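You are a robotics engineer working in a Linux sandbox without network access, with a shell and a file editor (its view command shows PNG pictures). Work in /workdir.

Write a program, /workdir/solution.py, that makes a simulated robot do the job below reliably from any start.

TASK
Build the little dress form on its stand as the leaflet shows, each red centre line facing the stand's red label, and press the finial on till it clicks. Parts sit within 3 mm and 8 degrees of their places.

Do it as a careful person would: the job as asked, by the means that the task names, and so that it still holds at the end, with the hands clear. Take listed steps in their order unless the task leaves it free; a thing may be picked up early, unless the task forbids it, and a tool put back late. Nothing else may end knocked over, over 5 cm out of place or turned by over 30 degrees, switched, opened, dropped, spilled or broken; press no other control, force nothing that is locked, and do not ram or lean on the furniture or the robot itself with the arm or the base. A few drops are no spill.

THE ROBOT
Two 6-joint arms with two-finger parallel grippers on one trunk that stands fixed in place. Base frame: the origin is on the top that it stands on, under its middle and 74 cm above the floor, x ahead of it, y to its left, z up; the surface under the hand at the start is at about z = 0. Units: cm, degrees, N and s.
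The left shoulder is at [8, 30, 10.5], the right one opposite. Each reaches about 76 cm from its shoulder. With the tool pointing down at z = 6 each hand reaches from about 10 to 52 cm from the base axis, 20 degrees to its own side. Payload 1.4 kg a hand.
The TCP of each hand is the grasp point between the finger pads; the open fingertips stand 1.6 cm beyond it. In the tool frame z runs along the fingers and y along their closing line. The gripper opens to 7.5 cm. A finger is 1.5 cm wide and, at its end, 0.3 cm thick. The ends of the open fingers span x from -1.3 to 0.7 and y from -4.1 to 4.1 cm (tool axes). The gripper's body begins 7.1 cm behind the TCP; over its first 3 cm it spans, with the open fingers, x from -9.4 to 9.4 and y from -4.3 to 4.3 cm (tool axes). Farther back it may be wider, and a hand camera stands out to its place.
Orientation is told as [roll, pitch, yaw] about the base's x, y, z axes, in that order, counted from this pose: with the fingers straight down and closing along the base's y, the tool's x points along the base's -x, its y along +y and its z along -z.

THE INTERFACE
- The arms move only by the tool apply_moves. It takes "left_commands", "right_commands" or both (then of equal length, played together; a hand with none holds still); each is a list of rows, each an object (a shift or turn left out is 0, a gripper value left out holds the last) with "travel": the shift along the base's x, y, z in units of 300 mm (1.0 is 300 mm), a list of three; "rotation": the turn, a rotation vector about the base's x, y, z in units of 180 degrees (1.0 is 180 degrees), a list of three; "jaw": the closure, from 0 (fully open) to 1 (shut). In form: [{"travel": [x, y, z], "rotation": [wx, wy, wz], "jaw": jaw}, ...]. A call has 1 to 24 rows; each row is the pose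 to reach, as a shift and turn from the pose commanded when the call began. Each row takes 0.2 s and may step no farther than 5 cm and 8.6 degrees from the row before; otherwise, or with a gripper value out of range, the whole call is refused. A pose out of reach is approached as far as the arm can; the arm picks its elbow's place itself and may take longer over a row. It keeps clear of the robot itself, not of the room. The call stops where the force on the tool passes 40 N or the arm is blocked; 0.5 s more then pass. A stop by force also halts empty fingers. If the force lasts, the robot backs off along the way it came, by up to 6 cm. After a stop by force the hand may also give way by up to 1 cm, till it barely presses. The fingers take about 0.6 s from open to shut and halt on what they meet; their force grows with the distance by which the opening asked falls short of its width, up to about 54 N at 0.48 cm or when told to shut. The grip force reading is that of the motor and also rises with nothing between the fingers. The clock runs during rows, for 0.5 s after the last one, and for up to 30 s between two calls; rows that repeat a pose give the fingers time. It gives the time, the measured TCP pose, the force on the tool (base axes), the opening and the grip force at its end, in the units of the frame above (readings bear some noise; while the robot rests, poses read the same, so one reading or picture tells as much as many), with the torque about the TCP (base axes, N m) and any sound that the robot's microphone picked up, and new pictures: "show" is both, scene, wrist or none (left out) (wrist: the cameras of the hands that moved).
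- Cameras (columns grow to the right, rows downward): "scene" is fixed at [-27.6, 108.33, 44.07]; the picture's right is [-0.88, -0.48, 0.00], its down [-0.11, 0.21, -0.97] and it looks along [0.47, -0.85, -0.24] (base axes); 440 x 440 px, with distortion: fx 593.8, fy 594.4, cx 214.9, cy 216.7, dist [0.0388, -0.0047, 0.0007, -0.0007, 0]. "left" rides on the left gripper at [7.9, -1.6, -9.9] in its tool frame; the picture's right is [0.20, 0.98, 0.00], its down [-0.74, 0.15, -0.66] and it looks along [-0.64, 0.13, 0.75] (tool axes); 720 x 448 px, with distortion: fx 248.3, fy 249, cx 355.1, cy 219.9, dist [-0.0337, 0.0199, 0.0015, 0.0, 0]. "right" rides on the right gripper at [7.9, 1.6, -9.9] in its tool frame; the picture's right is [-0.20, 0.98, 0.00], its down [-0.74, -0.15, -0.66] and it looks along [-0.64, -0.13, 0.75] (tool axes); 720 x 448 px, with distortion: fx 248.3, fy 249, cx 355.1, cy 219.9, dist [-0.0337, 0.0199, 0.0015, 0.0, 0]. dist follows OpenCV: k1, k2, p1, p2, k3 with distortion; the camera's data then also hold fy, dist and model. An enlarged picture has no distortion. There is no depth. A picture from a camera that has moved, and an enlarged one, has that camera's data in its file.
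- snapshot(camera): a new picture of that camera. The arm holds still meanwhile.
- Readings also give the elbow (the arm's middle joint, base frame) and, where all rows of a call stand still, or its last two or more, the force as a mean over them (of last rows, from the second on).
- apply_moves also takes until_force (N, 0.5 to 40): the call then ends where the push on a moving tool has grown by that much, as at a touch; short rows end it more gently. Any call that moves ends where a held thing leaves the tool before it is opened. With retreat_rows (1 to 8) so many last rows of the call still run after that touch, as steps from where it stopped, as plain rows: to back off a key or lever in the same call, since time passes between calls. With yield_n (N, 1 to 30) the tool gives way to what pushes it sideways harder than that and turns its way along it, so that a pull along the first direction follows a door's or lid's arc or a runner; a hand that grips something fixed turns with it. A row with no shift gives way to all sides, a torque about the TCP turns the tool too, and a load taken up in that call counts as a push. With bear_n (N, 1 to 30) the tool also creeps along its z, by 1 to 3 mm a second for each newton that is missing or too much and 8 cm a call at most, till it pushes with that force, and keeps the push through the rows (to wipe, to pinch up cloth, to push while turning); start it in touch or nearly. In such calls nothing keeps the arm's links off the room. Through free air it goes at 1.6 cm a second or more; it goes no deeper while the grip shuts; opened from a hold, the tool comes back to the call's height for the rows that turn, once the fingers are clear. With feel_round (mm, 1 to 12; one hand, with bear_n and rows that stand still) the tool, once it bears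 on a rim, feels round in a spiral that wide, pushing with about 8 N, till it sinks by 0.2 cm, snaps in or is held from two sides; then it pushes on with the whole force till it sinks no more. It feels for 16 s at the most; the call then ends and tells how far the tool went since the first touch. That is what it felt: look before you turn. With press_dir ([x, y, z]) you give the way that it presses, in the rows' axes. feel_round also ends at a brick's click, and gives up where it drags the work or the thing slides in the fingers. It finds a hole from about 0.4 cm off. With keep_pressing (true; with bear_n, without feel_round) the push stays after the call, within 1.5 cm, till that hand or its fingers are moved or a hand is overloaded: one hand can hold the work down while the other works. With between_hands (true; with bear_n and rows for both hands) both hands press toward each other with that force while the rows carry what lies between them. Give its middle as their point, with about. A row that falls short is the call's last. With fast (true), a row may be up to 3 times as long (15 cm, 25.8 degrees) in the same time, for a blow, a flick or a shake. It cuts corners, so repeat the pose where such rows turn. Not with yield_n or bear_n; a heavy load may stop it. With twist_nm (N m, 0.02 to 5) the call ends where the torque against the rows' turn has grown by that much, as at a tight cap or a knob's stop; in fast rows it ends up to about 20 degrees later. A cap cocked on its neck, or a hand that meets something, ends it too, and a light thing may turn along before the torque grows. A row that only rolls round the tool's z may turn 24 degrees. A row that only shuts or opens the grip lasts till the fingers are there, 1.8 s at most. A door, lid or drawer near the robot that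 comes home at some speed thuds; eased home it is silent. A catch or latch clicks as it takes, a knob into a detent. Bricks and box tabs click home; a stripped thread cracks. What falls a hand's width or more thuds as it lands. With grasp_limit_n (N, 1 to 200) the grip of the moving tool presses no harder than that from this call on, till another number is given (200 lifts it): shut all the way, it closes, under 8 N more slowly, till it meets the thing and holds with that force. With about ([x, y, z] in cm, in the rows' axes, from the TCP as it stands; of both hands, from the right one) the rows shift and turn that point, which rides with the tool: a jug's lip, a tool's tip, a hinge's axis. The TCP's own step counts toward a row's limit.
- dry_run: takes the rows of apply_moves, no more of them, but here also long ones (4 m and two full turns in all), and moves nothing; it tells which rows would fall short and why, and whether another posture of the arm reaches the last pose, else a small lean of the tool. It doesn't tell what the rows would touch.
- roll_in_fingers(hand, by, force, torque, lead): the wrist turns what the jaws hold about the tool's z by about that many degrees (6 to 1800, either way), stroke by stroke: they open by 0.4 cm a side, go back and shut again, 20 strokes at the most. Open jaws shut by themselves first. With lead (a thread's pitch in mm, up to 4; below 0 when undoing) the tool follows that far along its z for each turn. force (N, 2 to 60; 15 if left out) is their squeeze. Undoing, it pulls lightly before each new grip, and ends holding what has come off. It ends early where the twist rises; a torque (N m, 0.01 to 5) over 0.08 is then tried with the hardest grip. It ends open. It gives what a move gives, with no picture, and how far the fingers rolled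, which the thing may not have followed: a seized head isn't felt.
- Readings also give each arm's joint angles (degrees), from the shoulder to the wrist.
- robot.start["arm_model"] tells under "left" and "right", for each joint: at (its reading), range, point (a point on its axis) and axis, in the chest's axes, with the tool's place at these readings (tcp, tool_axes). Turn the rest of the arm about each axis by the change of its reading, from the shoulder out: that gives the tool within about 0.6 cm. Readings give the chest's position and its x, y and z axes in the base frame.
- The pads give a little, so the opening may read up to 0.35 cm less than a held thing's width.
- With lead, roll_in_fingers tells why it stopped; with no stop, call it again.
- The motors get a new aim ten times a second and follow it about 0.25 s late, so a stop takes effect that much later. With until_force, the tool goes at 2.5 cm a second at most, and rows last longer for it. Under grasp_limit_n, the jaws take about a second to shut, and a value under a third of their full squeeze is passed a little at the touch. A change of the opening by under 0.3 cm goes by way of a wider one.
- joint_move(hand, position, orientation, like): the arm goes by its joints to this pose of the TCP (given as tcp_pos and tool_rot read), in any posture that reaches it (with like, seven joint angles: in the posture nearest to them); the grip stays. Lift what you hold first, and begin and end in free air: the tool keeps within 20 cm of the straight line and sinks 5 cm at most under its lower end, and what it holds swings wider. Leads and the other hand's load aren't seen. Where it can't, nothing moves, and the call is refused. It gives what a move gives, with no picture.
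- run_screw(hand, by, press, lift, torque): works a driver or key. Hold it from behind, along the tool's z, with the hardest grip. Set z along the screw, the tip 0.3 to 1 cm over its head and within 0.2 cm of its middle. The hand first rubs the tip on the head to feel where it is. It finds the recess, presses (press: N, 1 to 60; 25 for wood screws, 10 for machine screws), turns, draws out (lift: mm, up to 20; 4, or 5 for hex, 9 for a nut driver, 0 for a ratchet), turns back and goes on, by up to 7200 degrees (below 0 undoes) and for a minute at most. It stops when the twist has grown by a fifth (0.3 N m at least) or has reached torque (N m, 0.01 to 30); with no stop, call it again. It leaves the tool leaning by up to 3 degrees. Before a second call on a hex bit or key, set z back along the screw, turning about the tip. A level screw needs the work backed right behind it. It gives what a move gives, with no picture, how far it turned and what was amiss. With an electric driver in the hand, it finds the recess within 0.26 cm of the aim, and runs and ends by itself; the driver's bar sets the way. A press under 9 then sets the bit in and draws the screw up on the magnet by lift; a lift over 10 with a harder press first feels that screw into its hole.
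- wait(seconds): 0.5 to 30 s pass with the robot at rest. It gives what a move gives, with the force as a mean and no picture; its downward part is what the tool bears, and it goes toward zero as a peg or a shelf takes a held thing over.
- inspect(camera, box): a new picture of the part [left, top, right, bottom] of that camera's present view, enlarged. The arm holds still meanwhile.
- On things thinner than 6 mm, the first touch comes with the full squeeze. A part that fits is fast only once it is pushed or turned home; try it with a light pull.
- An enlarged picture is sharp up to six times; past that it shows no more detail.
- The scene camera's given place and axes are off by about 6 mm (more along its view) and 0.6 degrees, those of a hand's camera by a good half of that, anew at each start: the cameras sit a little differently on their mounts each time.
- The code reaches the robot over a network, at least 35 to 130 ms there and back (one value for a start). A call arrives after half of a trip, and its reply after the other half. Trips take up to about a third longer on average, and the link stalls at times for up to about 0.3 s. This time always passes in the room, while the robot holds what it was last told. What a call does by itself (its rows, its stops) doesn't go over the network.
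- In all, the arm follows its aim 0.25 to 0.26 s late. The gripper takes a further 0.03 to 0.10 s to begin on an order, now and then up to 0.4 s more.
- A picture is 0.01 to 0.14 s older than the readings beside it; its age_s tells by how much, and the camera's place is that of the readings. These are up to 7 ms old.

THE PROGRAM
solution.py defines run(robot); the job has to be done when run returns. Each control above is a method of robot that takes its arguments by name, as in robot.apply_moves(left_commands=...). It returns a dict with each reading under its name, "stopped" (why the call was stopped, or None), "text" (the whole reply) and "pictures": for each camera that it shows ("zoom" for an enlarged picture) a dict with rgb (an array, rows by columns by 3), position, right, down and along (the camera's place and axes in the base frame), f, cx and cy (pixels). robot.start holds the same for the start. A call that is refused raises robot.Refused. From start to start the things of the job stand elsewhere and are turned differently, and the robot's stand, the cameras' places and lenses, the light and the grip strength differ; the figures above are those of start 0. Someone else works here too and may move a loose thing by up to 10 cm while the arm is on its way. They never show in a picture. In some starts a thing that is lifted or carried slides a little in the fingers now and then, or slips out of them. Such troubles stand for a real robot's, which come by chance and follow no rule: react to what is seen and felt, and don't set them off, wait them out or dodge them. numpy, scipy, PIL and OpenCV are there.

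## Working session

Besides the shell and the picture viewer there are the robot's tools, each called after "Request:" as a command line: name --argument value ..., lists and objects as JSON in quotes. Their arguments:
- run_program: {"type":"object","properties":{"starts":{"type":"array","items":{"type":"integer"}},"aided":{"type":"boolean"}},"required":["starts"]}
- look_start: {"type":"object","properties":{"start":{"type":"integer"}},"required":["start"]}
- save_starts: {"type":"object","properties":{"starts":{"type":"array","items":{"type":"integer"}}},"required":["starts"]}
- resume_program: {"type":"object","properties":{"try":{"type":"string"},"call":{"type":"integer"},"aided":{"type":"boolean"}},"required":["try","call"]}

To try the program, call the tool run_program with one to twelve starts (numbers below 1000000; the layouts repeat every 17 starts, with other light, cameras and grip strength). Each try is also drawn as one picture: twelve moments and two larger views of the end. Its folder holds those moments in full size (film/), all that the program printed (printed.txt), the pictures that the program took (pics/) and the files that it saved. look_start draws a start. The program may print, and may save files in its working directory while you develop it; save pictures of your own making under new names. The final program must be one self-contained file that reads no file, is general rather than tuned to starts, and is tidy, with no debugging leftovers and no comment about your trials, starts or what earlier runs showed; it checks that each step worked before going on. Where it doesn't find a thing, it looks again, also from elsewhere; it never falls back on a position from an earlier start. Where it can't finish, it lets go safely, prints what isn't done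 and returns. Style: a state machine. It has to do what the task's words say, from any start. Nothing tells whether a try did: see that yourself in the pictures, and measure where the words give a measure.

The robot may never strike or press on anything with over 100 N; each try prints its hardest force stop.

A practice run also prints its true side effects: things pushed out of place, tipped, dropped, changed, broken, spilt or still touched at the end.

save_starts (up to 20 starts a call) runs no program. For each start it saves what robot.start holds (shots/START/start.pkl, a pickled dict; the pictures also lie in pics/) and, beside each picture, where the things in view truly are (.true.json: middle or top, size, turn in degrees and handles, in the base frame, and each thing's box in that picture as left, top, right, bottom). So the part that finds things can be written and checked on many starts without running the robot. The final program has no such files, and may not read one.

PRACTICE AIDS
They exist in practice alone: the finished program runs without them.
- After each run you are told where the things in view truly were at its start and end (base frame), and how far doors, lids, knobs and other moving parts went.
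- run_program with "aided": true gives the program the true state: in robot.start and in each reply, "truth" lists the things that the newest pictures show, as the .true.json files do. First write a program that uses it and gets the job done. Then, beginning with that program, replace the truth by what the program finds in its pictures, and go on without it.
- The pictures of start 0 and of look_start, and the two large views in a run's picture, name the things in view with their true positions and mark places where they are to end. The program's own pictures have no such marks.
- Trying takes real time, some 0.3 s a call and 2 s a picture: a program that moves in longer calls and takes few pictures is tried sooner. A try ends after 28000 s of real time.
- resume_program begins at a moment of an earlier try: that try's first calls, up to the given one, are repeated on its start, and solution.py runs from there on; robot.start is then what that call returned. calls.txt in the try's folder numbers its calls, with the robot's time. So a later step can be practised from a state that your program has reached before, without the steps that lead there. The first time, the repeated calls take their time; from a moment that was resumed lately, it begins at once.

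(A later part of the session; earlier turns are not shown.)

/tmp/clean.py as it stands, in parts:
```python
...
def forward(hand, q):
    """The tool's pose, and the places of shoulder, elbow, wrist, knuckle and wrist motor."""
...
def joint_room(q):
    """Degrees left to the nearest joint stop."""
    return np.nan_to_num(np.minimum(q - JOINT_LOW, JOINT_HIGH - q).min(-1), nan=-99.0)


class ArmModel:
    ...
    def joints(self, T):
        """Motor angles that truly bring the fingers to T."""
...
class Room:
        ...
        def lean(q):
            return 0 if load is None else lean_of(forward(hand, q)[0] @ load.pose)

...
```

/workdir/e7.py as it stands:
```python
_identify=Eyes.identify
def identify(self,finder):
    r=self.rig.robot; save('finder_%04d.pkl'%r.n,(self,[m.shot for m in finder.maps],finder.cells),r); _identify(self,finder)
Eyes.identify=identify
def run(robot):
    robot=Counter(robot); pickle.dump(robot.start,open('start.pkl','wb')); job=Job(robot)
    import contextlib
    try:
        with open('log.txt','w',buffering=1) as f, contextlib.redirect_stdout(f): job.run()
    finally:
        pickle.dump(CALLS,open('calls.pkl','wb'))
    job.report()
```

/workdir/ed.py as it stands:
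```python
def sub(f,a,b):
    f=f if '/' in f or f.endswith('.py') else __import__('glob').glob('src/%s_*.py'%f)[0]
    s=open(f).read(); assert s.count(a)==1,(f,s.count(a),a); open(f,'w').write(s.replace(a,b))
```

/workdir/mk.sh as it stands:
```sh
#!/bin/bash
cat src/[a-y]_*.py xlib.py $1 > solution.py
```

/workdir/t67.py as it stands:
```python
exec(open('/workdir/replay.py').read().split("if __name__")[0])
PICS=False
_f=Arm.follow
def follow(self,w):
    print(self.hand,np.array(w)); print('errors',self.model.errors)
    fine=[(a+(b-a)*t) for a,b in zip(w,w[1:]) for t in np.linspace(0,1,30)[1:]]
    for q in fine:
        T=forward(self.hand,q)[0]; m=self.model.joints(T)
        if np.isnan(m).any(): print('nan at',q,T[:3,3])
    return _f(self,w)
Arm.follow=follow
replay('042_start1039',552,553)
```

```bash
cd /workdir; cat src/l_job.py
```

```text
# ---------------------------------------------------------------- the job

MOST_SETBACKS = 14
MOST_LEGS = 70

# How far a part may be measured off sideways, in height and in angle: at the right height its joint centres it.
SEATED = np.array([0.45, 0.27, 15.0])


class State(enum.Enum):
    SURVEY = enum.auto()
    SEARCH = enum.auto()
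    CHOOSE = enum.auto()
    FETCH = enum.auto()
    SET_DOWN = enum.auto()
    PRESENT = enum.auto()
    LINE_UP = enum.auto()
    ENTER = enum.auto()
    SEAT = enum.auto()
    PRESS = enum.auto()
    RELEASE = enum.auto()
    CHECK = enum.auto()
    AUDIT = enum.auto()
    RECOVER = enum.auto()
    PUT_AWAY = enum.auto()
    LOWER = enum.auto()
    WITHDRAW = enum.auto()
    END = enum.auto()


# Once the job is over, a setback only leads on to the next way of getting clear.
WAY_OUT = {State.PUT_AWAY: State.LOWER, State.LOWER: State.WITHDRAW, State.WITHDRAW: State.END}


class Job:
    """The state machine: each state is the method of that name, which returns the next state."""

    def __init__(self, robot):
        self.rig = Rig(robot)
        self.room = self.rig.room
        self.planner = Planner(self.rig)
        self.eyes = Eyes(self.planner)
        self.parts = self.eyes.parts
        self.built = {}
        self.name = self.leg = self.seated = self.held = self.trouble = None
        self.setbacks = collections.Counter()
        self.legs = self.attempts = 0
        self.clicked = False

    def run(self, state=State.SURVEY):
        while state is not State.END:
            log('STATE', state, self)
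            try:
                state = getattr(self, state.name.lower())()
            except (Trouble, self.rig.robot.Refused, ValueError, LookupError, cv2.error) as trouble:
                log('TROUBLE', trouble)
                self.trouble = trouble
                self.setbacks[self.name] += 1
                hopeless = self.setbacks[self.name] > MOST_SETBACKS + 3
                state = WAY_OUT.get(state, State.END if self.room.board is None else State.PUT_AWAY if hopeless else State.RECOVER)
        self.report()

    def report(self):
        undone = [name for name in STEPS if name not in self.built]
        if undone:
            print(f"Not done: {', '.join(undone)} not in place ({self.trouble}).")
        elif not self.clicked:
            print('The form is built, but the finial was not heard to click.')
        else:
            print('The form is built and the finial has clicked.')

    @property
    def arm(self):
        return self.leg.arm

    @property
    def joint(self):
        return STEPS[self.name]

    @property
    def base(self):
        return self.parts[self.joint.base]

    def place_of(self, name):
        """The pose that a part has in the form, or will have."""
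        if name == 'stand' or name in self.built:
            return self.parts[name].pose
        return self.place_of(STEPS[name].base) @ STEPS[name].seat

    def lose(self, *names):
        self.trouble = Trouble(f"lost sight of the {', '.join(names)}")
        for name in names:
            self.eyes.forget(name)
            self.built.pop(name, None)
        return State.SEARCH

    # ---- finding

    def survey(self):
        tools = self.eyes.survey(self.eyes.calibrate())
        if self.eyes.missing:
            self.eyes.search(self.room.board[:3, 3], 45, 3, tools)
        if all(name in self.parts for name in ('first arm', 'second arm')):
            arms = sorted((self.parts['first arm'], self.parts['second arm']), key=lambda part: part.pose[1, 3])
            self.parts['first arm'], self.parts['second arm'] = arms
        return State.CHOOSE

    def search(self):
        """Looks for what is missing, first round where it was, then all over the table."""
        self.setbacks[self.name] += 1
        missing = self.eyes.missing
        for name in missing:
            if name not in self.parts and name in self.eyes.last_seen:
                self.eyes.search(self.eyes.last_seen[name].middle, 15, 3)
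        if self.eyes.missing:
            self.eyes.search(self.room.board[:3, 3], 50, 6)
        if 'stand' in missing and 'stand' in self.parts:
            for name, on_stand in self.built.items():
                self.parts[name].pose = self.parts['stand'].pose @ on_stand
        if self.eyes.missing:
            self.setbacks[self.name] += 3
            raise Trouble(f"{', '.join(self.eyes.missing)} not found")
        return State.CHOOSE

    # ---- moving parts

    def plan(self, name, detour, keep_off=()):
        """Sets the next leg for a part; False if there is none."""
        joint, keep_off = STEPS[name], [self.parts[other].middle for other in ('stand', *keep_off)]
        leg = self.planner.next_leg(self.parts[name], joint, joint.seats(self.place_of(joint.base)), detour, keep_off)
        if leg:
            self.name, self.leg = name, leg
        log('   plan', name, detour, leg)
        return bool(leg)

    def choose(self):
        """Decides which part goes where next: to its seat, to a better place on the board, or out of the way."""
        self.legs += 1
        if self.legs > MOST_LEGS or self.setbacks[self.name] > MOST_SETBACKS:
            return State.PUT_AWAY
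        if self.eyes.missing:
            return State.SEARCH
        loose = [name for name in STEPS if name not in self.built]
        if not loose:
            return State.AUDIT
        if self.rig.holder:
            self.parts[self.name].pose = self.arm.carried().pose
            if self.plan(self.name, 4 if self.name == loose[0] and self.attempts < 6 else -np.inf):
                return State.PRESENT if self.leg.final else State.SET_DOWN
            raise Trouble(f'there is no place for the {self.name}')

        def distance(name, *others):
            return min(np.linalg.norm((self.parts[name].middle - self.parts[other].middle)[:2]) for other in others)

        for name in loose[1:]:
            if name not in ('cage', 'hip', 'waist') and distance(name, 'stand') < FORM_ZONE and self.plan(name, -np.inf):
                return State.FETCH
        staged = self.name == loose[0] and self.leg and not self.leg.final
        if self.plan(loose[0], 99 if staged else 4):
            return State.FETCH
        self.setbacks[self.name] += 1
        for name in sorted(loose[1:], key=lambda other: distance(other, loose[0], 'stand')):
            if distance(name, loose[0], 'stand') < FORM_ZONE and self.plan(name, -np.inf, loose[:1]):
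                return State.FETCH
        self.lose(loose[0])
        raise Trouble(f'there is no way to take the {loose[0]}')

    def go(self, T):
        """Takes the working arm to a pose, or has later plans avoid that pose."""
        self.rig.park(self.arm.other)
        if not self.arm.travel(T):
            self.planner.shun(self.arm, self.leg.goal @ self.leg.grip if self.arm.load else self.parts[self.name].pose @ self.leg.grip)
            raise Trouble(f'there is no way for the {self.arm.hand} arm')
        self.rig.pause()
        return self.eyes.check_round(self.arm.snapshot())

    def fetch(self):
        arm, leg, part = self.arm, self.leg, self.parts[self.name]
        believed, rise = part.pose, rise_over(part.kind, part.pose)
        arm.open_to(opening_for(leg.width))
        gone = self.go(backed_off(believed @ leg.grip, rise, believed))
        if gone:
            return self.lose(*gone)
        error = self.eyes.confirm(part, arm)
        if error is None:
            self.planner.shun(arm, believed @ leg.grip)
            return self.lose(self.name)
        if (np.array(apart(part.pose, believed)) > [0.6, 7]).any():
            return State.CHOOSE
        grip = error @ part.pose @ leg.grip
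        close_by = backed_off(grip, 2.5 if is_lying(believed) else 1.2, believed)
        arm.slide(close_by, 1.0, until_force=20)
        arm.settle(close_by, 0.1, until_force=20)
        arm.slide(grip, 0.6, until_force=20)
        arm.settle(grip, 0.06, until_force=20)
        log('   at', difference(arm.tool, grip)[3:], arm.force)
        if apart(arm.tool, grip)[0] < 0.35:
            arm.open_to(0)
            log('   gap', arm.gap, leg.width)
            if -0.5 < arm.gap - leg.width < 0.35:
                self.room.things.remove(part)
                arm.load, self.attempts = part.moved(inverse(leg.grip)), 0
                arm.slide(lifted(arm.tool, rise), 1.0)
                return State.PRESENT if leg.final else State.SET_DOWN
            arm.open_to(opening_for(leg.width))
        arm.slide(backed_off(arm.tool, rise, believed), 1.0)
        self.planner.shun(arm, grip)
        raise Trouble(f'the fingers missed the {self.name}')

    def has_slid(self, rise):
        """Whether the part lies so differently in the fingers that the leg has to be planned anew."""
        grip = inverse(self.arm.load.pose)
        if self.leg.final:
            grip = inverse(self.leg.goal) @ self.joint.nearest_seat(self.base.pose, self.arm.carried().pose) @ grip
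        distance, angle = apart(grip, self.leg.grip)
        log('   slid', '%.2f %.1f' % (distance, angle))
        return (distance > 0.3 or angle > 5) and (angle > 35 or not self.planner.can_handle(
            self.arm, None, self.leg.goal, grip, self.leg.width, rise))

    def set_down(self):
        arm, leg, part = self.arm, self.leg, self.parts[self.name]
        rise = rise_over(part.kind, leg.goal)
        gone = self.go(lifted(leg.goal @ inverse(arm.load.pose), rise))
        if gone:
            return self.lose(*gone)
        error = self.eyes.measure_load(arm, [arm.zoom(points_of(arm.carried()))])
        if self.has_slid(rise):
            return State.CHOOSE
        down = (np.eye(4) if error is None else error) @ leg.goal @ inverse(arm.load.pose)
        arm.slide(lifted(down, 0.9), 1.0, until_force=15)
        for _ in range(3):
            arm.slide(lifted(down, -0.1), 0.3, until_force=12)
            log('   down', difference(arm.tool, down)[3:], arm.force)
            if arm.tool[2, 3] < down[2, 3] + 0.08 or arm.force[2] > 4:
                break
        rocked_back = leg.goal if is_lying(leg.goal) else pose([*leg.goal[:2, 3], BOARD_TOP], rz(yaw_of(leg.goal)))
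        part.pose = shifted(rocked_back, (arm.tool - down)[:3, 3] * [1, 1, 0])
        self.let_go(rise)
        arm.snapshot()
        return State.CHOOSE if self.eyes.confirm(part, arm) is not None else self.lose(self.name)

    def let_go(self, rise):
        self.arm.load = None
        self.room.things.append(self.parts[self.name])
        self.arm.open_to(opening_for(self.leg.width))
        self.arm.slide(backed_off(self.arm.tool, rise, self.leg.goal), 0.8)
        self.rig.pause()

    # ---- joining parts

    def target(self, height):
        """The pose of the hand that has the part at this height over its seat."""
        return lifted(self.seated, height)

    def off(self):
        """Where the held part is by the readings, from its seat."""
        return (self.arm.tool - self.seated)[:3, 3]

    def zooms(self, part):
        near = points_of(self.base)
        near = near[np.linalg.norm(near - carry(part.pose, self.joint.mouth), axis=1) < 7 + self.joint.hover / 2]
        return [arm.zoom(np.r_[points_of(part), near]) for arm in (self.arm, self.arm.other)]

    def sight(self):
        """Finds the held part and its base with both cameras; tells the error of the arm's pose, or None."""
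        self.rig.pause()
        shots = self.zooms(self.arm.carried())
        error = self.eyes.measure_load(self.arm, shots, self.base)
        if self.joint.base == 'pole':  # too thin to show its turn, which in its square socket is that of the stand
            self.base.pose = turned_like(self.base.pose, self.parts['stand'].pose)
        if error is not None:
            self.held = self.arm.load.moved(inverse(error) @ self.arm.carried().pose)
            log('   sight', np.round(self.joint.offset(self.base.pose, self.held.pose), 2), 'base %.2f' % support(self.base, shots, [*self.room.things, self.held])[0], self.arm.force)
        return error, shots

    def take_aim(self):
        """Aims the free part anew at its seat; tells how far it is off sideways, in height and in angle."""
        error, shots = self.sight()
        if error is None:
            self.attempts += 3
            raise Trouble(f'the {self.name} does not show in the fingers')
        if support(self.base, shots, [*self.room.things, self.held])[0] < 0.3:
            self.attempts += 3
            self.lose('stand' if self.setbacks[self.name] < 6 else self.joint.base)
            raise Trouble(f'the {self.joint.base} has moved')
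        if self.has_slid(self.joint.hover):
            raise Trouble(f'the {self.name} has slid in the fingers')
        self.leg.goal = self.joint.nearest_seat(self.base.pose, self.held.pose)
        self.leg.grip = inverse(self.arm.load.pose)
        self.seated = error @ self.leg.goal @ self.leg.grip
        return self.joint.offset(self.base.pose, self.held.pose)

    def gauge(self):
        """How high the entered part is over its seat. The base gives way to it, so the aim is kept but for its height."""
        resting_pose = self.base.pose
        if self.sight()[0] is not None:
            self.seated[2, 3] = self.arm.tool[2, 3] - self.joint.offset(self.base.pose, self.held.pose)[1]
        self.base.pose = resting_pose
        return self.off()[2]

    def present(self):
        """Brings the part over its seat, and the other hand's camera to where it sees the joint."""
        arm, joint = self.arm, self.joint
        seated = self.leg.goal @ inverse(arm.load.pose)
        gone = self.go(lifted(seated, joint.hover))
        if gone:
            return self.lose(*gone)
        entering = arm.load.moved(lifted(self.leg.goal, joint.entry + 0.5))
        points = np.r_[points_of(entering, 7), points_of(self.base, 7)]
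        points = points[np.linalg.norm(points - carry(entering.pose, joint.mouth), axis=1) < 5]
        works = [lifted(seated, height) for height in (joint.hover, 0, joint.hover + 2)]
        views = self.planner.viewpoints(arm.other, points, works, [self.parts[name] for name in ('stand', *self.built)])
        self.eyes.look_from(arm.other, views[self.attempts // 3:] + views)
        self.take_aim()
        return State.LINE_UP

    def line_up(self):
        """Brings the part's mouth right over the opening."""
        arm, entry = self.arm, self.joint.entry
        arm.slide(self.target(max(self.off()[2], entry + 0.8)), 0.4)
        arm.slide(self.target(entry + 0.8), 0.4, until_force=15)
        for _ in range(3):
            for _ in range(3):
                arm.slide(self.target(entry + 0.35), 0.3, until_force=15)
                log('   settle', self.off(), arm.force)
                if np.hypot(*self.off()[:2]) < 0.05 or self.off()[2] > entry + 0.75:
                    break
            aside, _, angle = self.take_aim()
            if aside < 0.25 and angle < 4:
                break
        if aside > 0.06:
            arm.slide(self.target(entry + 0.25), 0.3, until_force=15)
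        return State.ENTER

    def push(self, height, force):
        self.arm.slide(self.target(height), 0.12, until_force=force)
        log('   push %.2f' % height, self.off(), self.arm.force)

    def enter(self):
        """Lowers the part into the opening, with a light push if it sticks; after a miss it aims a little to one side."""
        entry, hanging = self.joint.entry, max(0, self.arm.force[2])
        self.seated = shifted(self.seated, rz(137 * self.attempts) @ EX * min(0.12, 0.04 * max(0, self.attempts - 1)))
        for pushes_left in range(5, -1, -1):
            self.push(entry - 0.4, 12)
            stuck = not pushes_left or self.arm.force[2] - hanging > (3 if self.joint.mouth[0] else 7)
            if (stuck or self.off()[2] < entry - 0.23) and self.gauge() < entry - 0.18:
                return State.PRESS if self.name == 'finial' else State.SEAT
            if stuck:
                break
        return self.back_off()

    def back_off(self):
        self.attempts += 1
        self.arm.slide(lifted(self.arm.tool, max(1.0, self.joint.entry + 1 - self.off()[2])), 0.3)
        if self.attempts % 3:
            self.take_aim()
            return State.LINE_UP
        raise Trouble(f'the {self.name} does not go in')

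    def seat(self):
        """Pushes the part home. One that sticks well inside is let go to settle, as pulling it out would lift its base."""
        for height in (self.joint.entry / 3, 0.05):
            self.push(height, 12)
        for _ in range(3):
            self.push(-0.15, 20)
            if self.gauge() < 0.12 or self.arm.force[2] > 15:
                break
        return State.RELEASE if self.off()[2] < self.joint.entry - 0.5 else self.back_off()

    def press(self):
        """Presses the finial on until it clicks."""
        self.rig.heard = ''
        for height in (0.22, 0.05, *[-0.2] * 10):
            self.push(height, 20)
            self.clicked = any(sound in self.rig.heard for sound in ('snap', 'click'))
            if self.clicked or self.arm.force[2] > 28:
                break
        return State.RELEASE if self.clicked or self.gauge() < 0.1 else self.back_off()

    def release(self):
        arm = self.arm
        self.parts[self.name].pose = self.joint.facing_front(self.base.pose, lifted(self.leg.goal, max(0, self.off()[2])))
        for _ in range(4):
            arm.slide(lifted(arm.tool, 0.1), 0.1)
            log('   eased', self.off(), arm.force)
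            if arm.force[2] < 3:
                break
        self.let_go(self.joint.hover)
        return State.CHECK

    def offset_seen(self, name, shots):
        """How far the pictures have a part off its seat; None if they don't show it there."""
        part, joint = self.parts[name], STEPS[name]
        base = self.parts[joint.base]
        starts = [(part.pose, 0.5), (joint.nearest_seat(base.pose, part.pose), 0.8), (part.pose, 1.2)]
        if self.eyes.refit(part, shots, starts, lambda _, reach: spread(5 * reach, 0.4 * reach), base) <= PRESENT:
            return None
        log('   check', name, np.round(joint.offset(base.pose, part.pose), 2), part)
        return np.abs(joint.offset(base.pose, part.pose))

    def check(self):
        """Looks whether the part sits in its place without the hand."""
        part = self.parts[self.name]
        offset = self.offset_seen(self.name, self.zooms(part))
        if offset is None:
            return self.lose(self.name)
        if (offset < SEATED).all() or self.name == 'finial' and self.clicked:
            part.pose = self.joint.facing_front(self.base.pose, part.pose)
            self.built[self.name] = inverse(self.parts['stand'].pose) @ part.pose
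            return State.CHOOSE
        raise Trouble(f'the {self.name} does not sit in its place')

    # ---- ending

    def audit(self):
        """Looks once more at the form's arms, which hang free and could have been brushed by a later step."""
        for name in ('first arm', 'second arm'):
            points, bust = points_of(self.parts[name]), self.parts['bust']
            arm = self.rig.arms['left' if points[0, 1] > bust.middle[1] else 'right']
            self.rig.park(arm.other)
            if self.eyes.look_from(arm, self.planner.viewpoints(arm, points, [arm.other.tool], [self.parts[name]])):
                offset = self.offset_seen(name, [arm.zoom(np.r_[points, points_of(bust)])])
                if offset is None:
                    return self.lose(name)
                if (offset > 2 * SEATED).any():
                    del self.built[name]
                    return State.CHOOSE
        return State.WITHDRAW

    def recover(self):
        """Gets clear after a setback, and takes stock of a part that has left the fingers."""
        if self.leg and self.arm.has_dropped():
            part = self.parts[self.name]
            part.pose, self.arm.load = self.arm.carried().pose, None
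            near_seat = self.leg.final and apart(part.pose, self.leg.goal)[0] < self.joint.hover + 1
            self.arm.raise_by(3.0)
            if not near_seat:
                return self.lose(self.name)
            self.room.things.append(part)
            self.arm.open_to(opening_for(self.leg.width))
            self.rig.pause()
            return State.CHECK
        if self.leg and self.arm.load and self.leg.final:
            height = self.arm.carried().pose[2, 3] - self.leg.goal[2, 3]
            self.arm.raise_by(np.clip(self.joint.hover - height, 0, self.joint.hover))
        self.rig.pause()
        return State.CHOOSE

    def put_away(self):
        """Sets a part that is still held down on the board."""
        if self.rig.holder and self.plan(self.name, -np.inf):
            self.set_down()
        return State.LOWER

    def lower(self):
        """Where a part is held even now, lowers it until it rests on something, and lets go."""
        arm = self.rig.holder
        if arm:
            height, arm.load = points_of(arm.carried())[:, 2].min(), None
            arm.slide(lifted(arm.tool, -height), 0.5, until_force=8)
            arm.open_to(opening_for(self.leg.width))
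            arm.raise_by(5.0)
        return State.WITHDRAW

    def withdraw(self):
        for arm in self.rig.arms.values():
            self.rig.park(arm)
        return State.END


def run(robot):
    Job(robot).run()
```

```bash
cd /workdir; cat src/h_plan.py; cat src/d_parts.py
```

```text
# ---------------------------------------------------------------- the leaflet's steps

SQUARE, ROUND = range(0, 360, 90), range(0, 360, 15)


class Joint:
    """How a part sits on another: its seat there, the height over the seat at which it enters, and its mouth."""

    def __init__(self, base, seat, entry, mouth=(0, 0, 0), turns=(0,), hover=None):
        self.base, self.seat, self.entry = base, seat, entry
        self.mouth, self.turns, self.hover = np.array(mouth, float), turns, hover or entry + 1.8

    def seats(self, base):
        return [base @ self.seat @ pose(R=rz(turn)) for turn in self.turns]

    def nearest_turn(self, base, at):
        turn = yaw_of(inverse(base @ self.seat) @ at)
        return turn if self.turns is ROUND else min(self.turns, key=lambda option: abs(wrap(option - turn)))

    def nearest_seat(self, base, at):
        return base @ self.seat @ pose(R=rz(self.nearest_turn(base, at)))

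    def facing_front(self, base, at):
        """The same pose of a symmetric part, told with its front towards the front of the form."""
        return at @ pose(R=rz(-self.nearest_turn(base, at)))

    def offset(self, base, at):
        """How far the mouth is off sideways and over its seat, and by what angle the part is off."""
        seat = self.nearest_seat(base, at)
        miss = carry(inverse(seat) @ at, self.mouth) - self.mouth
        return np.hypot(*miss[:2]), miss[2], apart(at, seat)[1]


STEPS = {
    'pole': Joint('stand', pose([0, 0, 1.39]), 2.56, turns=SQUARE),
    'cage': Joint('pole', pose([0, 0, 4.6]), 2.76, (0, 0, 2.26), (0, 180), hover=6.82),
    'hip': Joint('pole', pose([0, 0, 7.58]), 2.03, hover=5.3),
    'waist': Joint('hip', pose([0, 0, 5.63]), 1.18),
    'bust': Joint('waist', pose([0, 0, 3.22]), 1.18, hover=5.3),
    'first arm': Joint('bust', pose([6.37, 0, -0.63]), 1.17, (-1.7, 0, 4.63)),
    'second arm': Joint('bust', pose([-6.37, 0, -0.63], rz(180)), 1.17, (-1.7, 0, 4.63)),
    'neck': Joint('bust', pose([0, 0, 7.25]), 1.18),
    'plate': Joint('neck', pose([0, 0, 2.41]), 1.47, turns=ROUND),
    'finial': Joint('neck', pose([0, 0, 3.21]), 0.67, turns=ROUND),
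}


def kind_of(name):
    return name.split()[-1]


# ---------------------------------------------------------------- choosing grips and viewpoints

# Where the fingers may take a part: from which height up to which, and the headings in the part's frame.
HOLDS = {
    'pole': (7.2, 9.5, SQUARE), 'cage': (1.5, 2.95, (0, 180)), 'hip': (0.7, 3.6, (0, 180)), 'waist': (3.35, 4.39, SQUARE),
    'bust': (1.1, 3.7, (0, 180)), 'arm': (3.2, 5.4, (0, 155, 167, 180, 193, 205)), 'neck': (0.9, 2.4, ROUND),
    'plate': (0.1, 0.8, ROUND), 'finial': (1.2, 2.6, ROUND),
}
AWKWARD_HOLDS = HOLDS | {
    'cage': (1.5, 2.95, [end + turn for end in (0, 180) for turn in range(-36, 37, 12)]),
    'hip': (5.74, 6.78, SQUARE), 'bust': (7.38, 8.4, SQUARE), 'arm': (3.2, 5.4, ROUND),
}
PAD = np.array([(x, 0, z) for z in np.arange(1.6, -3, -0.1) for x in np.arange(FINGER_FRONT, -0.56 - 0.9 * (1.6 - z), -0.115)])
FORM_ZONE = 14.5

# Where they may take a part that lies, to move it or stand it up: points between the pads, closing lines, the width at most.
ACROSS, ALONG = [rz(turn) @ EY for turn in ROUND], [EZ, -EZ]
LYING_HOLDS = {
    'pole': [(np.outer((1.5, 4.6, 8.4), EZ), [EX, -EX, EY, -EY], 1.0)],
    'arm': [(np.outer((1.4, 3.4, 5.2), EZ), ACROSS, 3.2)],
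    'neck': [([(0, 0, 1.6)], ACROSS, 3.4), (np.array(ACROSS[::3]) + 1.2 * EZ, ALONG, 2.5)],
    'finial': [([(0, 0, 2.05)], ACROSS, 2.4)],
    'hip': [([(0, 0, 6.4)], [EX, -EX], 2.4), ([(0, 1.45, 3), (0, -1.45, 3), (2.4, 0, 3), (-2.4, 0, 3)], ALONG, 5.7)],
    'waist': [([(0, 0, 4.0)], [EX, -EX], 2.4), ([(0, 1.45, 2), (0, -1.45, 2), (2.4, 0, 2), (-2.4, 0, 2)], ALONG, 3.3)],
    'bust': [([(0, 0, 8.0)], [EX, -EX], 1.4), ([(5.1, 0, 4.6), (-5.1, 0, 4.6)], ALONG, 1.2)],
    'cage': [([(0, 0, 2.6)], [EX, -EX, EY, -EY], 5.5), ([(0, 2, 1.5), (0, -2, 1.5)], ALONG, 3.0)],
}

# How far a part may lean when it is let go, and still rock back onto its foot.
SAFE_LEAN = {'neck': 24, 'finial': 14, 'hip': 20, 'waist': 24, 'bust': 12, 'cage': 24}


def width_in(shape, grip):
    """The width of what lies between the pads, and its middle along the closing line."""
    x, y, z = carry(inverse(grip), shape.skin).T
    across = y[(x < FINGER_FRONT + 0.1) & (z < 1.6) & (x > -0.65 - 0.9 * (1.6 - z))]
    return (np.ptp(across), (across.max() + across.min()) / 2) if len(across) else (0.0, 0.0)


@functools.cache
def grips(kind, awkward):
    """Tool poses in the part's frame that hold it, with the part's width there and what speaks against each."""
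    low, high, headings = (AWKWARD_HOLDS if awkward else HOLDS)[kind]
    reach = 0.45 if kind == 'arm' or awkward and kind == 'pole' else 0.7 if awkward and kind != 'cage' else np.inf
    found = []
    for heading in headings:
        for tilt in range(-45, 91, 5) if awkward else range(-10, 61, 5):
            touch = PAD @ aim(0, tilt).T
            lowest = touch[:, 2].min()
            ahead = touch[touch[:, 2] < lowest + high - low, 0]
            at = pose(rz(heading) @ [-max(ahead.mean(), ahead.max() - reach), 0, low - lowest], aim(heading, tilt))
            askew = (kind in ('arm', 'cage')) * min(3, (wrap(2 * heading) / (70 if awkward and kind == 'arm' else 30)) ** 2)
            for T in [at] + [at @ pose(R=rz(180))] * (tilt > 60):
                width, middle = width_in(SHAPES[kind], T)
                if width < min(FULL_GAP - 0.7, width_in(SHAPES[kind], at)[0] + 0.3):
                    found.append((T @ pose(middle * EY), width, abs(tilt - 10) / 40 + askew))
    return found


def lying_grips(part):
    """Grips from above for a part as it lies, told like the others."""
    back, floor, found = inverse(part.pose), carry(part.pose, part.shape.skin)[:, 2].min(), []
    for points, lines, most_width in LYING_HOLDS.get(part.kind, ()):
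        for point, line in itertools.product(carry(part.pose, points), lines @ part.pose[:3, :3].T):
            for tilt in range(-40, 49, 8) if abs(line[2]) < 0.46 else ():
                R = rz(np.degrees(np.arctan2(-line[0], line[1]))) @ rx(np.degrees(np.arcsin(line[2]))) @ aim(0, tilt)
                T = pose(point - 1.15 * R[:, 2], R)
                too_low = floor + 0.15 - carry(T, PAD)[:, 2].min() + abs(line[2]) * (most_width / 2 + 1.4)
                grip = back @ lifted(T, max(0, too_low))
                width, middle = width_in(part.shape, grip)
                if too_low < 0.3 and 0.8 < width < most_width and comes_in(part.shape, grip @ pose(middle * EY), width):
                    found.append((grip @ pose(middle * EY), width, abs(tilt) / 40 + 2 * abs(line[2]) + 3 * max(0, too_low)))
    return found


def opening_for(width):
    return min(FULL_GAP, width + (2.2 if width < 4 else 1.3))


def is_lying(at):
    return lean_of(at) > 25


def backed_off(T, distance, at):
    """The hand some way from a grip on a part at that pose: straight up, or along the fingers where the part lies and may overhang."""
    return T @ pose(-distance * EZ) if is_lying(at) else lifted(T, distance)


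def comes_in(shape, grip, width):
    """Whether the open hand gets to a grip along its fingers without touching the part."""
    hand, skin = gripper_shape('left', round(opening_for(width), 1), 0.0, False), carry(inverse(grip), shape.skin)
    return all(hand.gap(skin + distance * EZ).min() > 0.04 for distance in (0, 1, 2.5))


def rise_over(kind, at):
    """How far the hand goes up over a part that rests at that pose."""
    skin = SHAPES[kind].skin
    return max(3.5, np.ptp(skin @ at[2, :3]) + 1.2 if is_lying(at) else min(6, skin[:, 2].max() - HOLDS[kind][0] + 1.7))


def strain(arm, poses):
    """A rough cost of working at each of the poses; infinite where they are out of reach."""
    q = joints_for(arm.hand, poses) - arm.model.errors[:6]
    spare = joint_room(q)
    cost = np.maximum(0, 12 - spare) / 6 + np.maximum(0, 50 - q[..., 2]) / 20 + np.abs(q[..., 4] - 90) / 90
    return np.where(spare > 2, cost, np.inf)


def crowding(arm, poses, tower):
    """A rough cost of working close to the mast or to the half-built form, or of reaching past them."""
    foot = TURRET[:2] * [1, SIDE[arm.hand]]
    tip, camera, knuckle = ((poses @ point)[..., :2] for point in ([0, 0, 0, 1], [9, 0, -11, 1], [-HAND_OFFSET, 0, -HAND, 1]))
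    points = np.stack([tip, camera] + [foot + (knuckle - foot) * t for t in (0.55, 0.7, 0.85, 1, 1.1)])
    to_mast, to_tower = (np.linalg.norm(points - place, axis=-1).min(0) for place in (0, tower[:2]))
    return np.maximum(0, 12 - to_mast) / 3 + np.maximum(0, 15 - to_tower) * np.clip((tower[2] - 7) / 30, 0, 0.5)


def is_grounded(poses):
    """Whether fingertips or camera would be under the table, or the fingers would close up and down."""
    corners = np.array([[0, 0, 1.6, 1], [10, 0, -8.5, 1], [-9.8, 0, -6.2, 1]])
    return ((poses[..., 2, :] @ corners.T).min(-1) < 0) | (np.abs(poses[..., 2, 1]) > 0.46)


class Leg:
    """One pick and place."""

    def __init__(self, arm, grip, width, goal, final):
        self.arm, self.grip, self.width, self.goal, self.final = arm, grip, width, goal, final


class Planner:
    def __init__(self, rig):
        self.rig, self.room = rig, rig.room
        self.parked = {hand: Posture(hand, joints_for(hand, parked(hand)), FULL_GAP) for hand in HANDS}
        self.shunned = []

    def is_clear(self, arm, T, gap, margin=WORK_MARGIN, other=None, **details):
        """Whether the arm reaches a pose with room to spare; the other arm is taken as parked unless it is given."""
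        other = other or self.parked[OTHER[arm.hand]]
        return arm.can_reach(T) and self.room.clearance(arm.hand, joints_for(arm.hand, T), gap, other=other, **details) > margin

    def can_handle(self, arm, part, at, grip, width, rise):
        """Whether the hand, open or shut on the part, can come and go with the part at that pose."""
        T = at @ grip
        way = [lifted(T, h) for h in (0, rise / 2, rise)] + [backed_off(T, h, at) for h in (rise / 2, rise) if is_lying(at)]
        return (all(self.is_clear(arm, step, opening_for(width), ignore=[part]) for step in way)
                and all(self.is_clear(arm, lifted(T, h), width, 0.1 + 0.1 * h, ignore=[part]) for h in (0, 0.9, 1.8)))

    def shun(self, arm, T):
        """Has later plans avoid working at that pose."""
        self.shunned.append((arm, T))

    def next_leg(self, part, joint, seats, detour, keep_off):
        """The best way to a seat, or at the extra cost of a detour, to a place on the board that leads there."""
        spots, tower = self.free_spots(part, keep_off), seats[0][:3, 3]
        turns = [rz(yaw) for yaw in range(0, 360, 20)]
        stops = [pose(spot, turn) for spot in spots for turn in (turns[:1] if part.kind == 'plate' else turns)]
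        for choices in self.choices(part):
            leg = self.first_leg(part, choices, seats, joint.hover, stops, detour, tower)
            if leg:
                return leg
        if not (is_lying(part.pose) or self.rig.holder):
            return None

        def spread_out(attitude):
            return [at for turn in turns for at in resting(self.room, part.kind, turn @ attitude, spots)]

        attitude, choices = part.pose[:3, :3], choices + lying_grips(part) * (not self.rig.holder)
        righting = spin_vector(turn_between(attitude[:, 2], EZ))
        leaning = spin(righting - unit(righting) * np.radians(SAFE_LEAN.get(part.kind, 0))) @ attitude
        rests = spread_out(attitude)
        leg = self.first_leg(part, choices, stops + spread_out(leaning) * (part.kind in SAFE_LEAN), None, rests, max(0, detour), tower)
        return leg or self.rig.holder and self.first_leg(part, choices, rests, None, [], 0, tower)

    def choices(self, part):
        """The lists of grips to try one after the other: the usual ones, then also the awkward ones; or the present hold."""
        usual, holder = grips(part.kind, False), self.rig.holder
        if holder:
            return [usual + [(inverse(holder.load.pose), holder.gap, 0)]]
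        widened = usual + [(grip, width, dislike) for grip, width, dislike in grips(part.kind, True)
                           if not is_grounded(part.pose @ grip) and comes_in(part.shape, grip, width)]
        return [widened] if is_lying(part.pose) else [usual, widened]

    def first_leg(self, part, choices, goals, hover, stops, detour, tower):
        """The first leg of the cheapest way to one of the goals, straight or by a stop. Goals with a hover are seats."""
        (poses, widths, dislike), holder = map(np.array, zip(*choices)), self.rig.holder
        arms, places, first_stop = list(self.rig.arms.values()), np.array([part.pose, *goals, *stops]), 1 + len(goals)
        are_seats = [hover is not None and 0 < i < first_stop for i in range(len(places))]
        rises = [hover if is_seat else rise_over(part.kind, at) for is_seat, at in zip(are_seats, places)]
        costs = np.zeros((len(places), 2, len(poses)), 'f4')
        for (i, at), (a, arm) in itertools.product(enumerate(places), enumerate(arms)):
            work = at @ poses
            effort = np.where(is_grounded(work), np.inf, np.maximum(strain(arm, work), strain(arm, lifted(work, rises[i]))))
            costs[i, a] = 2 * effort + dislike if are_seats[i] else effort + crowding(arm, work, tower) + dislike / 2
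            costs[i, a] += lean_of(at) / 10 * (0 < i < first_stop)
            for T in (T for shunner, T in self.shunned if shunner is arm):
                costs[i, a] += 5 * ((np.abs(work - T)[:, :3] / [0.25, 0.25, 0.25, 2.5]).max((1, 2)) < 1)
        if holder:
            costs[0] = np.inf
            costs[0, arms.index(holder), -1] = 0

        @functools.cache
        def works(i, a, g):
            return i == 0 and holder or self.can_handle(arms[a], part, places[i], poses[g], widths[g], rises[i])

        def best(table):
            return np.unravel_index(table.argmin(), table.shape)

        for _ in range(1500):
            placing, resting_costs = costs[1:first_stop].min(0), costs[first_stop:]
            staged = np.r_[(resting_costs + costs[0]).min((1, 2)) + (resting_costs + placing).min((1, 2)), np.inf]
            direct = (costs[0] + placing).min() if detour > -np.inf else np.inf
            if min(direct, staged.min()) == np.inf:
                break
            stop = 0 if direct < np.inf and direct - detour <= staged.min() else first_stop + staged.argmin()
            last = best(costs[stop] + placing)
            visits = [(1 + costs[(slice(1, first_stop), *last)].argmin(), *last), (stop, *last)]
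            if stop:
                visits += [(i, *best(costs[0] + costs[stop])) for i in (stop, 0)]
            blocked = next((visit for visit in visits[::-1] if not works(*visit)), None)
            if blocked is None:
                goal, a, g = visits[-2]
                return Leg(arms[a], poses[g], widths[g], places[goal], are_seats[goal])
            costs[blocked] = np.inf
        return None

    def free_spots(self, part, keep_off):
        """Places on the board with room round them, well away from the given ones."""
        spots = carry(self.room.board, [(x, y, BOARD_TOP) for x in np.arange(-14, 13, 5.0) for y in np.arange(-30, 31, 5.0)])
        spots = spots[cdist(spots[:, :2], np.array(keep_off)[:, :2]).min(1) > FORM_ZONE + 1]
        reach = part.shape.radius if is_lying(part.pose) else np.linalg.norm(part.shape.skin[:, :2], axis=1).max()
        points = np.concatenate([carry(thing.pose, thing.shape.skin[::4]) for thing in self.room.things if thing is not part])
        room = np.minimum(cdist(spots[:, :2], points[:, :2]).min(1), self.room.inside_board(spots) + 3) - reach
        return spots[room >= np.clip(np.sort(room)[-15], 1.5, 4.5)]

    @staticmethod
    def views_of(arm, target, distances, tilts=(5, 20, 35, 50, 65), angles=(28, 12)):
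        """Tool poses from which the camera has the target in the free part of its picture."""
        turns = np.array([aim(heading, tilt) for heading in range(-180, 180, 15) for tilt in tilts])
        poses = []
        for distance, angle in itertools.product(distances, np.radians(angles)):
            seen = carry(arm.model.eye, distance * np.array([0, -np.sin(angle), np.cos(angle)]))
            T = np.tile(np.eye(4), (len(turns), 1, 1))
            T[:, :3, :3], T[:, :3, 3] = turns, target - turns @ seen
            poses.append(T)
        return np.concatenate(poses)

    def viewpoints(self, arm, points, works, subjects):
        """Poses from which the arm sees the points well, across the view of the other, which works at the given poses."""
        target, holder = points.mean(0), arm.other
        poses = self.views_of(arm, target, (19, 22, 26, 31, 38))
        rays = (poses @ arm.model.eye)[:, :3, 3] - target
        cost = strain(arm, poses) / 2 + np.linalg.norm(rays, axis=1) / 10
        cost += np.abs(np.degrees(np.arcsin(unit(rays)[:, 2])) - 15) / 25
        cost += np.maximum(0, np.nan_to_num(joints_for(arm.hand, poses)[:, 0]) - 55) / 20
        cost += 4 * (unit(rays[:, :2]) @ unit((carry(works[0], holder.model.eye[:3, 3]) - target)[:2])) ** 2
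        screens = [thing for thing in self.room.things if thing not in subjects] + [holder.screen(False).moved(works[0])]
        others, found = [holder.posture(T) for T in works], []
        for i in np.argsort(cost)[:600]:
            if np.isinf(cost[i]) or sum(total < cost[i] for total, _ in found) >= 6:
                break
            if all(self.is_clear(arm, poses[i], arm.gap, margin, other, above=OVER_PARTS - 1)
                   for other, margin in zip(others, (TRAVEL_MARGIN + 0.4, 1.0, 1.0))):
                shot = Shot(arm.anchor.lens, poses[i] @ arm.model.eye, None, screens=[arm.screen(True).moved(poses[i])])
                found.append((cost[i] + 8 * (1 - shot.sees(points, screens).mean()), i))
        return [poses[i] for _, i in sorted(found)[:6]]

# ---------------------------------------------------------------- the kit's parts
# A part's frame has its origin in the middle of its foot, x across its width and its front towards -y.

def turned(rows, paint, rims=(True, True)):
    return Loft([(z, r, r, r) for z, r in rows], paint, rims=rims)


def section(rows, band, tenon, socket, solids=(), lines=()):
    """A cloth section with its red centre line, its black tape, the tenon on top and the socket below."""
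    body = Loft(rows, CLOTH, 2.43)
    marks = [CentreLine(body), Wires([body.girth(band) * [1.005, 1.008, 1]], (0, 0, 0.085), BLACK),
             opening(*socket, 0, -1, CLOTH)]
    return Shape([body, box(*tenon, rows[-1][0], rows[-1][0] + 1.17, WOOD), *solids], marks + list(lines))


def neck_shape():
    body = Loft([(z, a, b, b) for z, a, b in
                 [(0, 1.65, 1.43), (0.29, 1.5, 1.4), (0.72, 1.42, 1.37), (1.45, 1.33, 1.33), (2.41, 1.31, 1.31)]], CLOTH)
    pin = turned([(2.41, 0.3), (3.71, 0.3), (3.87, 0.18)], METAL, (False, True))
    return Shape([body, pin], [CentreLine(body), opening(0.725, 0.475, 0, -1, CLOTH)])


def arm_shape():
    body = Loft([(z, a, b, b, x) for z, a, b, x in
                 [(0, 1.06, 1.15, 0.11), (2, 1.11, 1.22, 0.045), (3.5, 1.13, 1.275, 0), (5, 1.13, 1.335, -0.02),
                  (6, 1.13, 1.36, -0.05), (6.5, 1.03, 1.275, -0.17), (6.9, 0.81, 1.06, -0.33), (7.1, 0.54, 0.67, -0.5),
                  (7.2, 0.24, 0.25, -0.5)]], CLOTH, rims=(True, False))
    return Shape([body, box(0.465, 0.495, 5.84, 6.06, METAL, -1.365), box(0.13, 0.485, 4.63, 5.84, METAL, -1.7)])


def cage_shape():
    around = np.linspace(0, 2 * np.pi, 17)
    low, high = (np.c_[4.1 * np.cos(around), 2.55 * np.sin(around), np.full(17, z)] for z in (0.23, 2.8))
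    wires = [Wires([low, high], 0.14, SHINY), Wires([(low[i], high[i]) for i in range(0, 16, 2)], 0.11, METAL),
             Wires([([0, 0, 2.78], high[i]) for i in range(0, 16, 4)], 0.13, SHINY)]
    holes = [opening(0.525, 0.525, 2.95, 1, METAL), opening(0.525, 0.525, 2.26, -1, METAL)]
    return Shape([box(1.105, 1.105, 2.26, 2.95, METAL)], wires + holes,
                 bulk=[Loft([(0.05, 4.25, 2.7, 2.7), (2.95, 4.25, 2.7, 2.7)], METAL)])


SHAPES = {
    'stand': Shape([Loft([(0, 5.8, 4.62, 4.62), (0.73, 5.8, 4.65, 4.65), (1.3, 5.28, 4.08, 4.08)], DARK, 2.95, (True, False)),
                    box(0.985, 0.985, 1.3, 3.95, DARK)],
                   [opening(0.52, 0.52, 3.95, 1, DARK), box(2.26, 0.74, 1.31, 1.32, RED, 0, -3.21).edges[0]]),
    'holder': Shape([box(2, 2, 0, 2.17, WOOD)], [opening(0.6, 0.6, 2.17, 1, WOOD)]),
    'pole': Shape([box(0.473, 0.473, 0, 6.3, METAL), box(0.89, 0.89, 6.3, 6.78, METAL), box(0.473, 0.473, 6.78, 9.6, METAL)]),
    'cage': cage_shape(),
    'hip': section([(0, 4.31, 2.67, 2.75), (0.56, 4.43, 2.72, 2.88), (1.13, 4.49, 2.73, 2.98), (2.25, 4.49, 2.69, 3.04),
                    (2.81, 4.48, 2.67, 3.06), (3.38, 4.43, 2.62, 3.03), (3.94, 4.3, 2.57, 2.88), (4.5, 4.13, 2.53, 2.71),
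                    (5.06, 3.9, 2.47, 2.53), (5.63, 3.66, 2.39, 2.36)], 2.21, (1.18, 0.575), (0.525, 0.525)),
    'waist': section([(0, 3.66, 2.39, 2.36), (0.55, 3.46, 2.33, 2.23), (1.06, 3.26, 2.26, 2.11), (1.61, 3.17, 2.22, 2.06),
                      (2.16, 3.21, 2.26, 2.09), (2.67, 3.3, 2.33, 2.15), (3.22, 3.41, 2.42, 2.21)],
                     1.61, (1.18, 0.575), (1.225, 0.625)),
    'bust': section([(0, 3.41, 2.41, 2.21), (0.73, 3.59, 2.7, 2.3), (1.45, 3.78, 3.0, 2.38), (2.03, 3.88, 3.23, 2.45),
                     (2.61, 3.99, 3.36, 2.49), (3.19, 4.1, 3.31, 2.51), (3.77, 4.2, 3.03, 2.51), (4.35, 4.26, 2.77, 2.5),
                     (4.93, 4.31, 2.43, 2.39), (5.44, 4.34, 2.15, 2.27), (5.95, 4.02, 1.89, 2.05), (6.38, 3.36, 1.68, 1.81),
                     (6.82, 2.32, 1.5, 1.56), (7.25, 1.58, 1.38, 1.39)], 2.72, (0.67, 0.43), (1.225, 0.625),
                    [box(0.42, 0.793, 4.06, 5.205, METAL, x) for x in (-4.68, 4.68)],
                    [opening(0.192, 0.55, 5.205, 1, METAL, x) for x in (-4.67, 4.67)]),
    'arm': arm_shape(),
    'neck': neck_shape(),
    'plate': Shape([turned([(0, 1.505), (0.8, 1.505)], METAL)], [bore(0.415, 0, -1, METAL), bore(0.415, 0.8, 1, METAL)]),
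    'finial': Shape([turned([(0, 0.9), (0.8, 0.905), (1.1, 0.65), (1.52, 1.06), (1.68, 1.16), (2.42, 1.145), (2.62, 0.99),
                             (3.02, 0.25)], WOOD, (True, False))], [bore(0.41, 0, -1, WOOD)]),
}

# Height, back edge, and the inner and outer face of a finger, in the tool's frame.
FINGER = [(1.6, -0.55, 0.0, 0.27), (-0.7, -2.6, 0.06, 0.69), (-3.3, -5.0, 0.25, 1.69), (-5.2, -9.8, 0.3, 2.6), (-6.4, -9.8, 0.3, 2.6)]
FINGER_FRONT = 0.6


def finger_blocks(gap, levels, swell=0.0):
    def drawn(P):
        return (np.abs(P[:, 2:] - [level[0] for level in FINGER[1:]]) > 0.01).all(1)
    return [Block([(x, side * (gap / 2 + y), z + swell) for z, back, inner, outer in pair
                   for x in (back - swell, FINGER_FRONT + swell) for y in (inner - swell, outer + swell)], BLACK, drawn)
            for side in (-1, 1) for pair in zip(levels, levels[1:])]


@functools.lru_cache(maxsize=200)
def gripper_shape(hand, gap, swell=0.0, camera=True):
    body = [box(5.7, 5.4, -8.8, -6.2, BLACK, -4.2), box(4.2, 3.2, -12.5, -8.8, BLACK, -5.4), box(3.2, 3.2, -18, -12.5, BLACK, -4.4)]
    stalk = [box(5.7, 1.5, -13, -8.5, BLACK, 4.4, -1.6 * SIDE[hand])] if camera else []
    return Shape(finger_blocks(gap, FINGER, swell) + body + stalk)
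```

```bash
cd /workdir; export OMP_NUM_THREADS=1; cat > e_fix1.py <<'EOF'
from ed import sub
sub('f', "        if joint_room(raised) > 5:\n", "        if joint_room(raised) > 5 and raised[2] > BENT_ELBOW:\n")
sub('f', "if q[2] > 40 and lean(q)", "if q[2] > BENT_ELBOW and lean(q)")
sub('f', "OVER_PARTS = 8.8\n", "OVER_PARTS = 8.8\nBENT_ELBOW = 40\n")
sub('g', "        if waypoints is None:\n            return False\n", "        if waypoints is None or np.isnan([self.model.joints(forward(self.hand, q)[0]) for q in waypoints[1:]]).any():\n            return False\n")
EOF
PYTHONPATH=. python e_fix1.py; ./mk.sh e7.py; timeout 200 python t67.py 2>&1 | tail -30; cat t54.py; cat t51.py
```

```text
== CHOOSE plate call 552 clock 788.8 real 0 cpu 1
   plan plate 4 left grip yaw -30 tilt 45 w 3.0 FINAL [31.78  8.62 27.94] yaw -15.9 lean 0.4
== FETCH plate call 552 clock 788.8 real 1 cpu 1
left [[ 37.66  -8.34  77.92  65.06  84.37  -5.79]
 [ 37.66  -8.34  77.92  65.06  84.37  -5.79]
 [ 37.36  -7.99  77.08  62.91  83.75  -8.52]
 [ 69.57  45.29  50.32  41.57 116.83  29.62]
 [ 69.57  50.21  55.79  36.18 116.83  29.62]]
errors [ 0.52  0.57 -0.16 -2.18  0.6  -0.52  0.23 -0.16 -0.28 -0.47 -0.37  0.67 -0.15  0.08 -0.9  -0.36 -0.48 -0.03  0.02  0.39 -0.4   0.24]
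STOP end
# offline: can a part that lies after a drop be built in?  t48.py COUNT names...
__name__='x'
exec(open('t25.py').read())
__name__='__main__'
DROPS=pickle.load(open('drops.pkl','rb')); MSG=[]
def log(tag,*a):
    if tag=='STATE': JOB[0]=a[1]
    if VERBOSE: _log(tag,*a)
    if tag=='TROUBLE': MSG.append(str(a[0])[:40] if isinstance(a[0],Trouble) else __import__('traceback').format_exc())
    if tag.strip()=='plan' and a[2]: MSG.append('%s:%s%s'%(a[0][:4],a[2].arm.hand[0],'F' if a[2].final else 'L' if is_lying(a[2].goal) else 'U'))
def search(self):
    self.setbacks[self.name]+=4
    for n in self.eyes.missing: self.parts[n]=self.eyes.last_seen[n]; self.room.things.append(self.parts[n])
    return State.CHOOSE
Job.search=search
_choose=Job.choose
Job.choose=lambda self: State.END if self.want in self.built else _choose(self)
Job.report=lambda self:None
def case(a):
    global N
    name,seed=a; rng=np.random.default_rng(seed); N=int(rng.integers(17)); del MSG[:]
    job=Job(Fake(N)); JOB[0]=job; survey(job); job.want=name; st=job.parts['stand'].middle
    for n in STEPS:
        if n==name: break
        job.parts[n].pose=job.place_of(n); job.built[n]=1
    for n in STEPS:
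        t=job.parts[n]
        if n not in job.built and n!=name and np.linalg.norm((t.middle-st)[:2])<FORM_ZONE and n not in ('cage','hip','waist'):
            s=job.planner.free_spots(t,[st]); t.pose=pose(s[rng.integers(len(s))],rz(rng.uniform(0,360)))
    part=job.parts[name]; home=part.middle.copy(); opts=DROPS.get(part.kind,[np.eye(4)])
    for _ in range(500):
        T=opts[rng.integers(len(opts))]; p=st+rz(rng.uniform(0,360))@EX*rng.uniform(5,13); p[2]=0
        part.pose=resting(job.room,part.kind,rz(rng.uniform(0,360))@T[:3,:3],p[None])[0]; P=points_of(part,2)
        if min(t.gap(P).min() for t in job.room.things if t is not part)>0.2 and job.room.leaflet_gap(P).min()>0 and np.linalg.norm(P[:,:2],axis=1).min()>6 and min(foot_gap(h,P).min() for h in HANDS)>0: break
    info='%s seed %d layout %d at %s stand %.0f lean %.0f axis %.0f'%(name,seed,N,np.round(part.middle[:2]),np.linalg.norm((part.middle-st)[:2]),lean_of(part.pose),np.degrees(np.arctan2(part.pose[1,2],part.pose[0,2])))
    for arm in job.rig.arms.values(): job.rig.park(arm)
    t0=time.process_time(); job.name=name; job.run(State.CHOOSE)
    return name in job.built,info+' cpu %.0f '%(time.process_time()-t0)+' '.join(dict.fromkeys(MSG) if len(MSG)>12 else MSG)
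if sys.argv[1]=='one': print(case((sys.argv[2].replace('_',' '),int(sys.argv[3]))))
elif sys.argv[1]!='none':
    from multiprocessing import Pool
    for name in sys.argv[2:]:
        name=name.replace('_',' ')
        with Pool(2) as p: res=p.map(case,[(name,s) for s in range(int(sys.argv[1]))],1)
        print(name,sum(r[0] for r in res),'/',len(res),flush=True)
        for ok,info in res:
            if not ok or os.environ.get('ALL'): print('  ','ok ' if ok else 'BAD',info,flush=True)
exec(open('/workdir/fake.py').read())
exec(open('xlib.py').read()); PICS=False
job=load(sys.argv[1],None); name=sys.argv[2]; pl=job.planner; part=job.parts[name]
print(show(part.pose),part.middle,'axis',part.pose[:3,2]); 
for n,t in job.parts.items(): print('  ',n,t.middle,'gap %.1f'%t.gap(points_of(part,2)).min())
for label,ch in (('usual',pl.choices(part)[0]),('lying',lying_grips(part))):
  print(label,len(ch))
  for g,w,d in ch:
    T=part.pose@g
    if is_grounded(T): continue
    r=[]
    for arm in job.rig.arms.values():
        s=strain(arm,T[None])[0]
        r.append('%5.1f %s clr %.2f'%(s,pl.can_handle(arm,part,part.pose,g,w,rise_over(part.kind,part.pose)) if s<99 else '-',job.room.clearance(arm.hand,joints_for(arm.hand,T),opening_for(w),other=pl.parked[OTHER[arm.hand]],ignore=[part]) if s<99 else 0))
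    print('  grip at',g[:3,3],'w %.1f | world heading %4.0f tilt %3.0f'%(w,yaw_of(T@pose(R=FINGERS_DOWN)),180-lean_of(T)),r)
```

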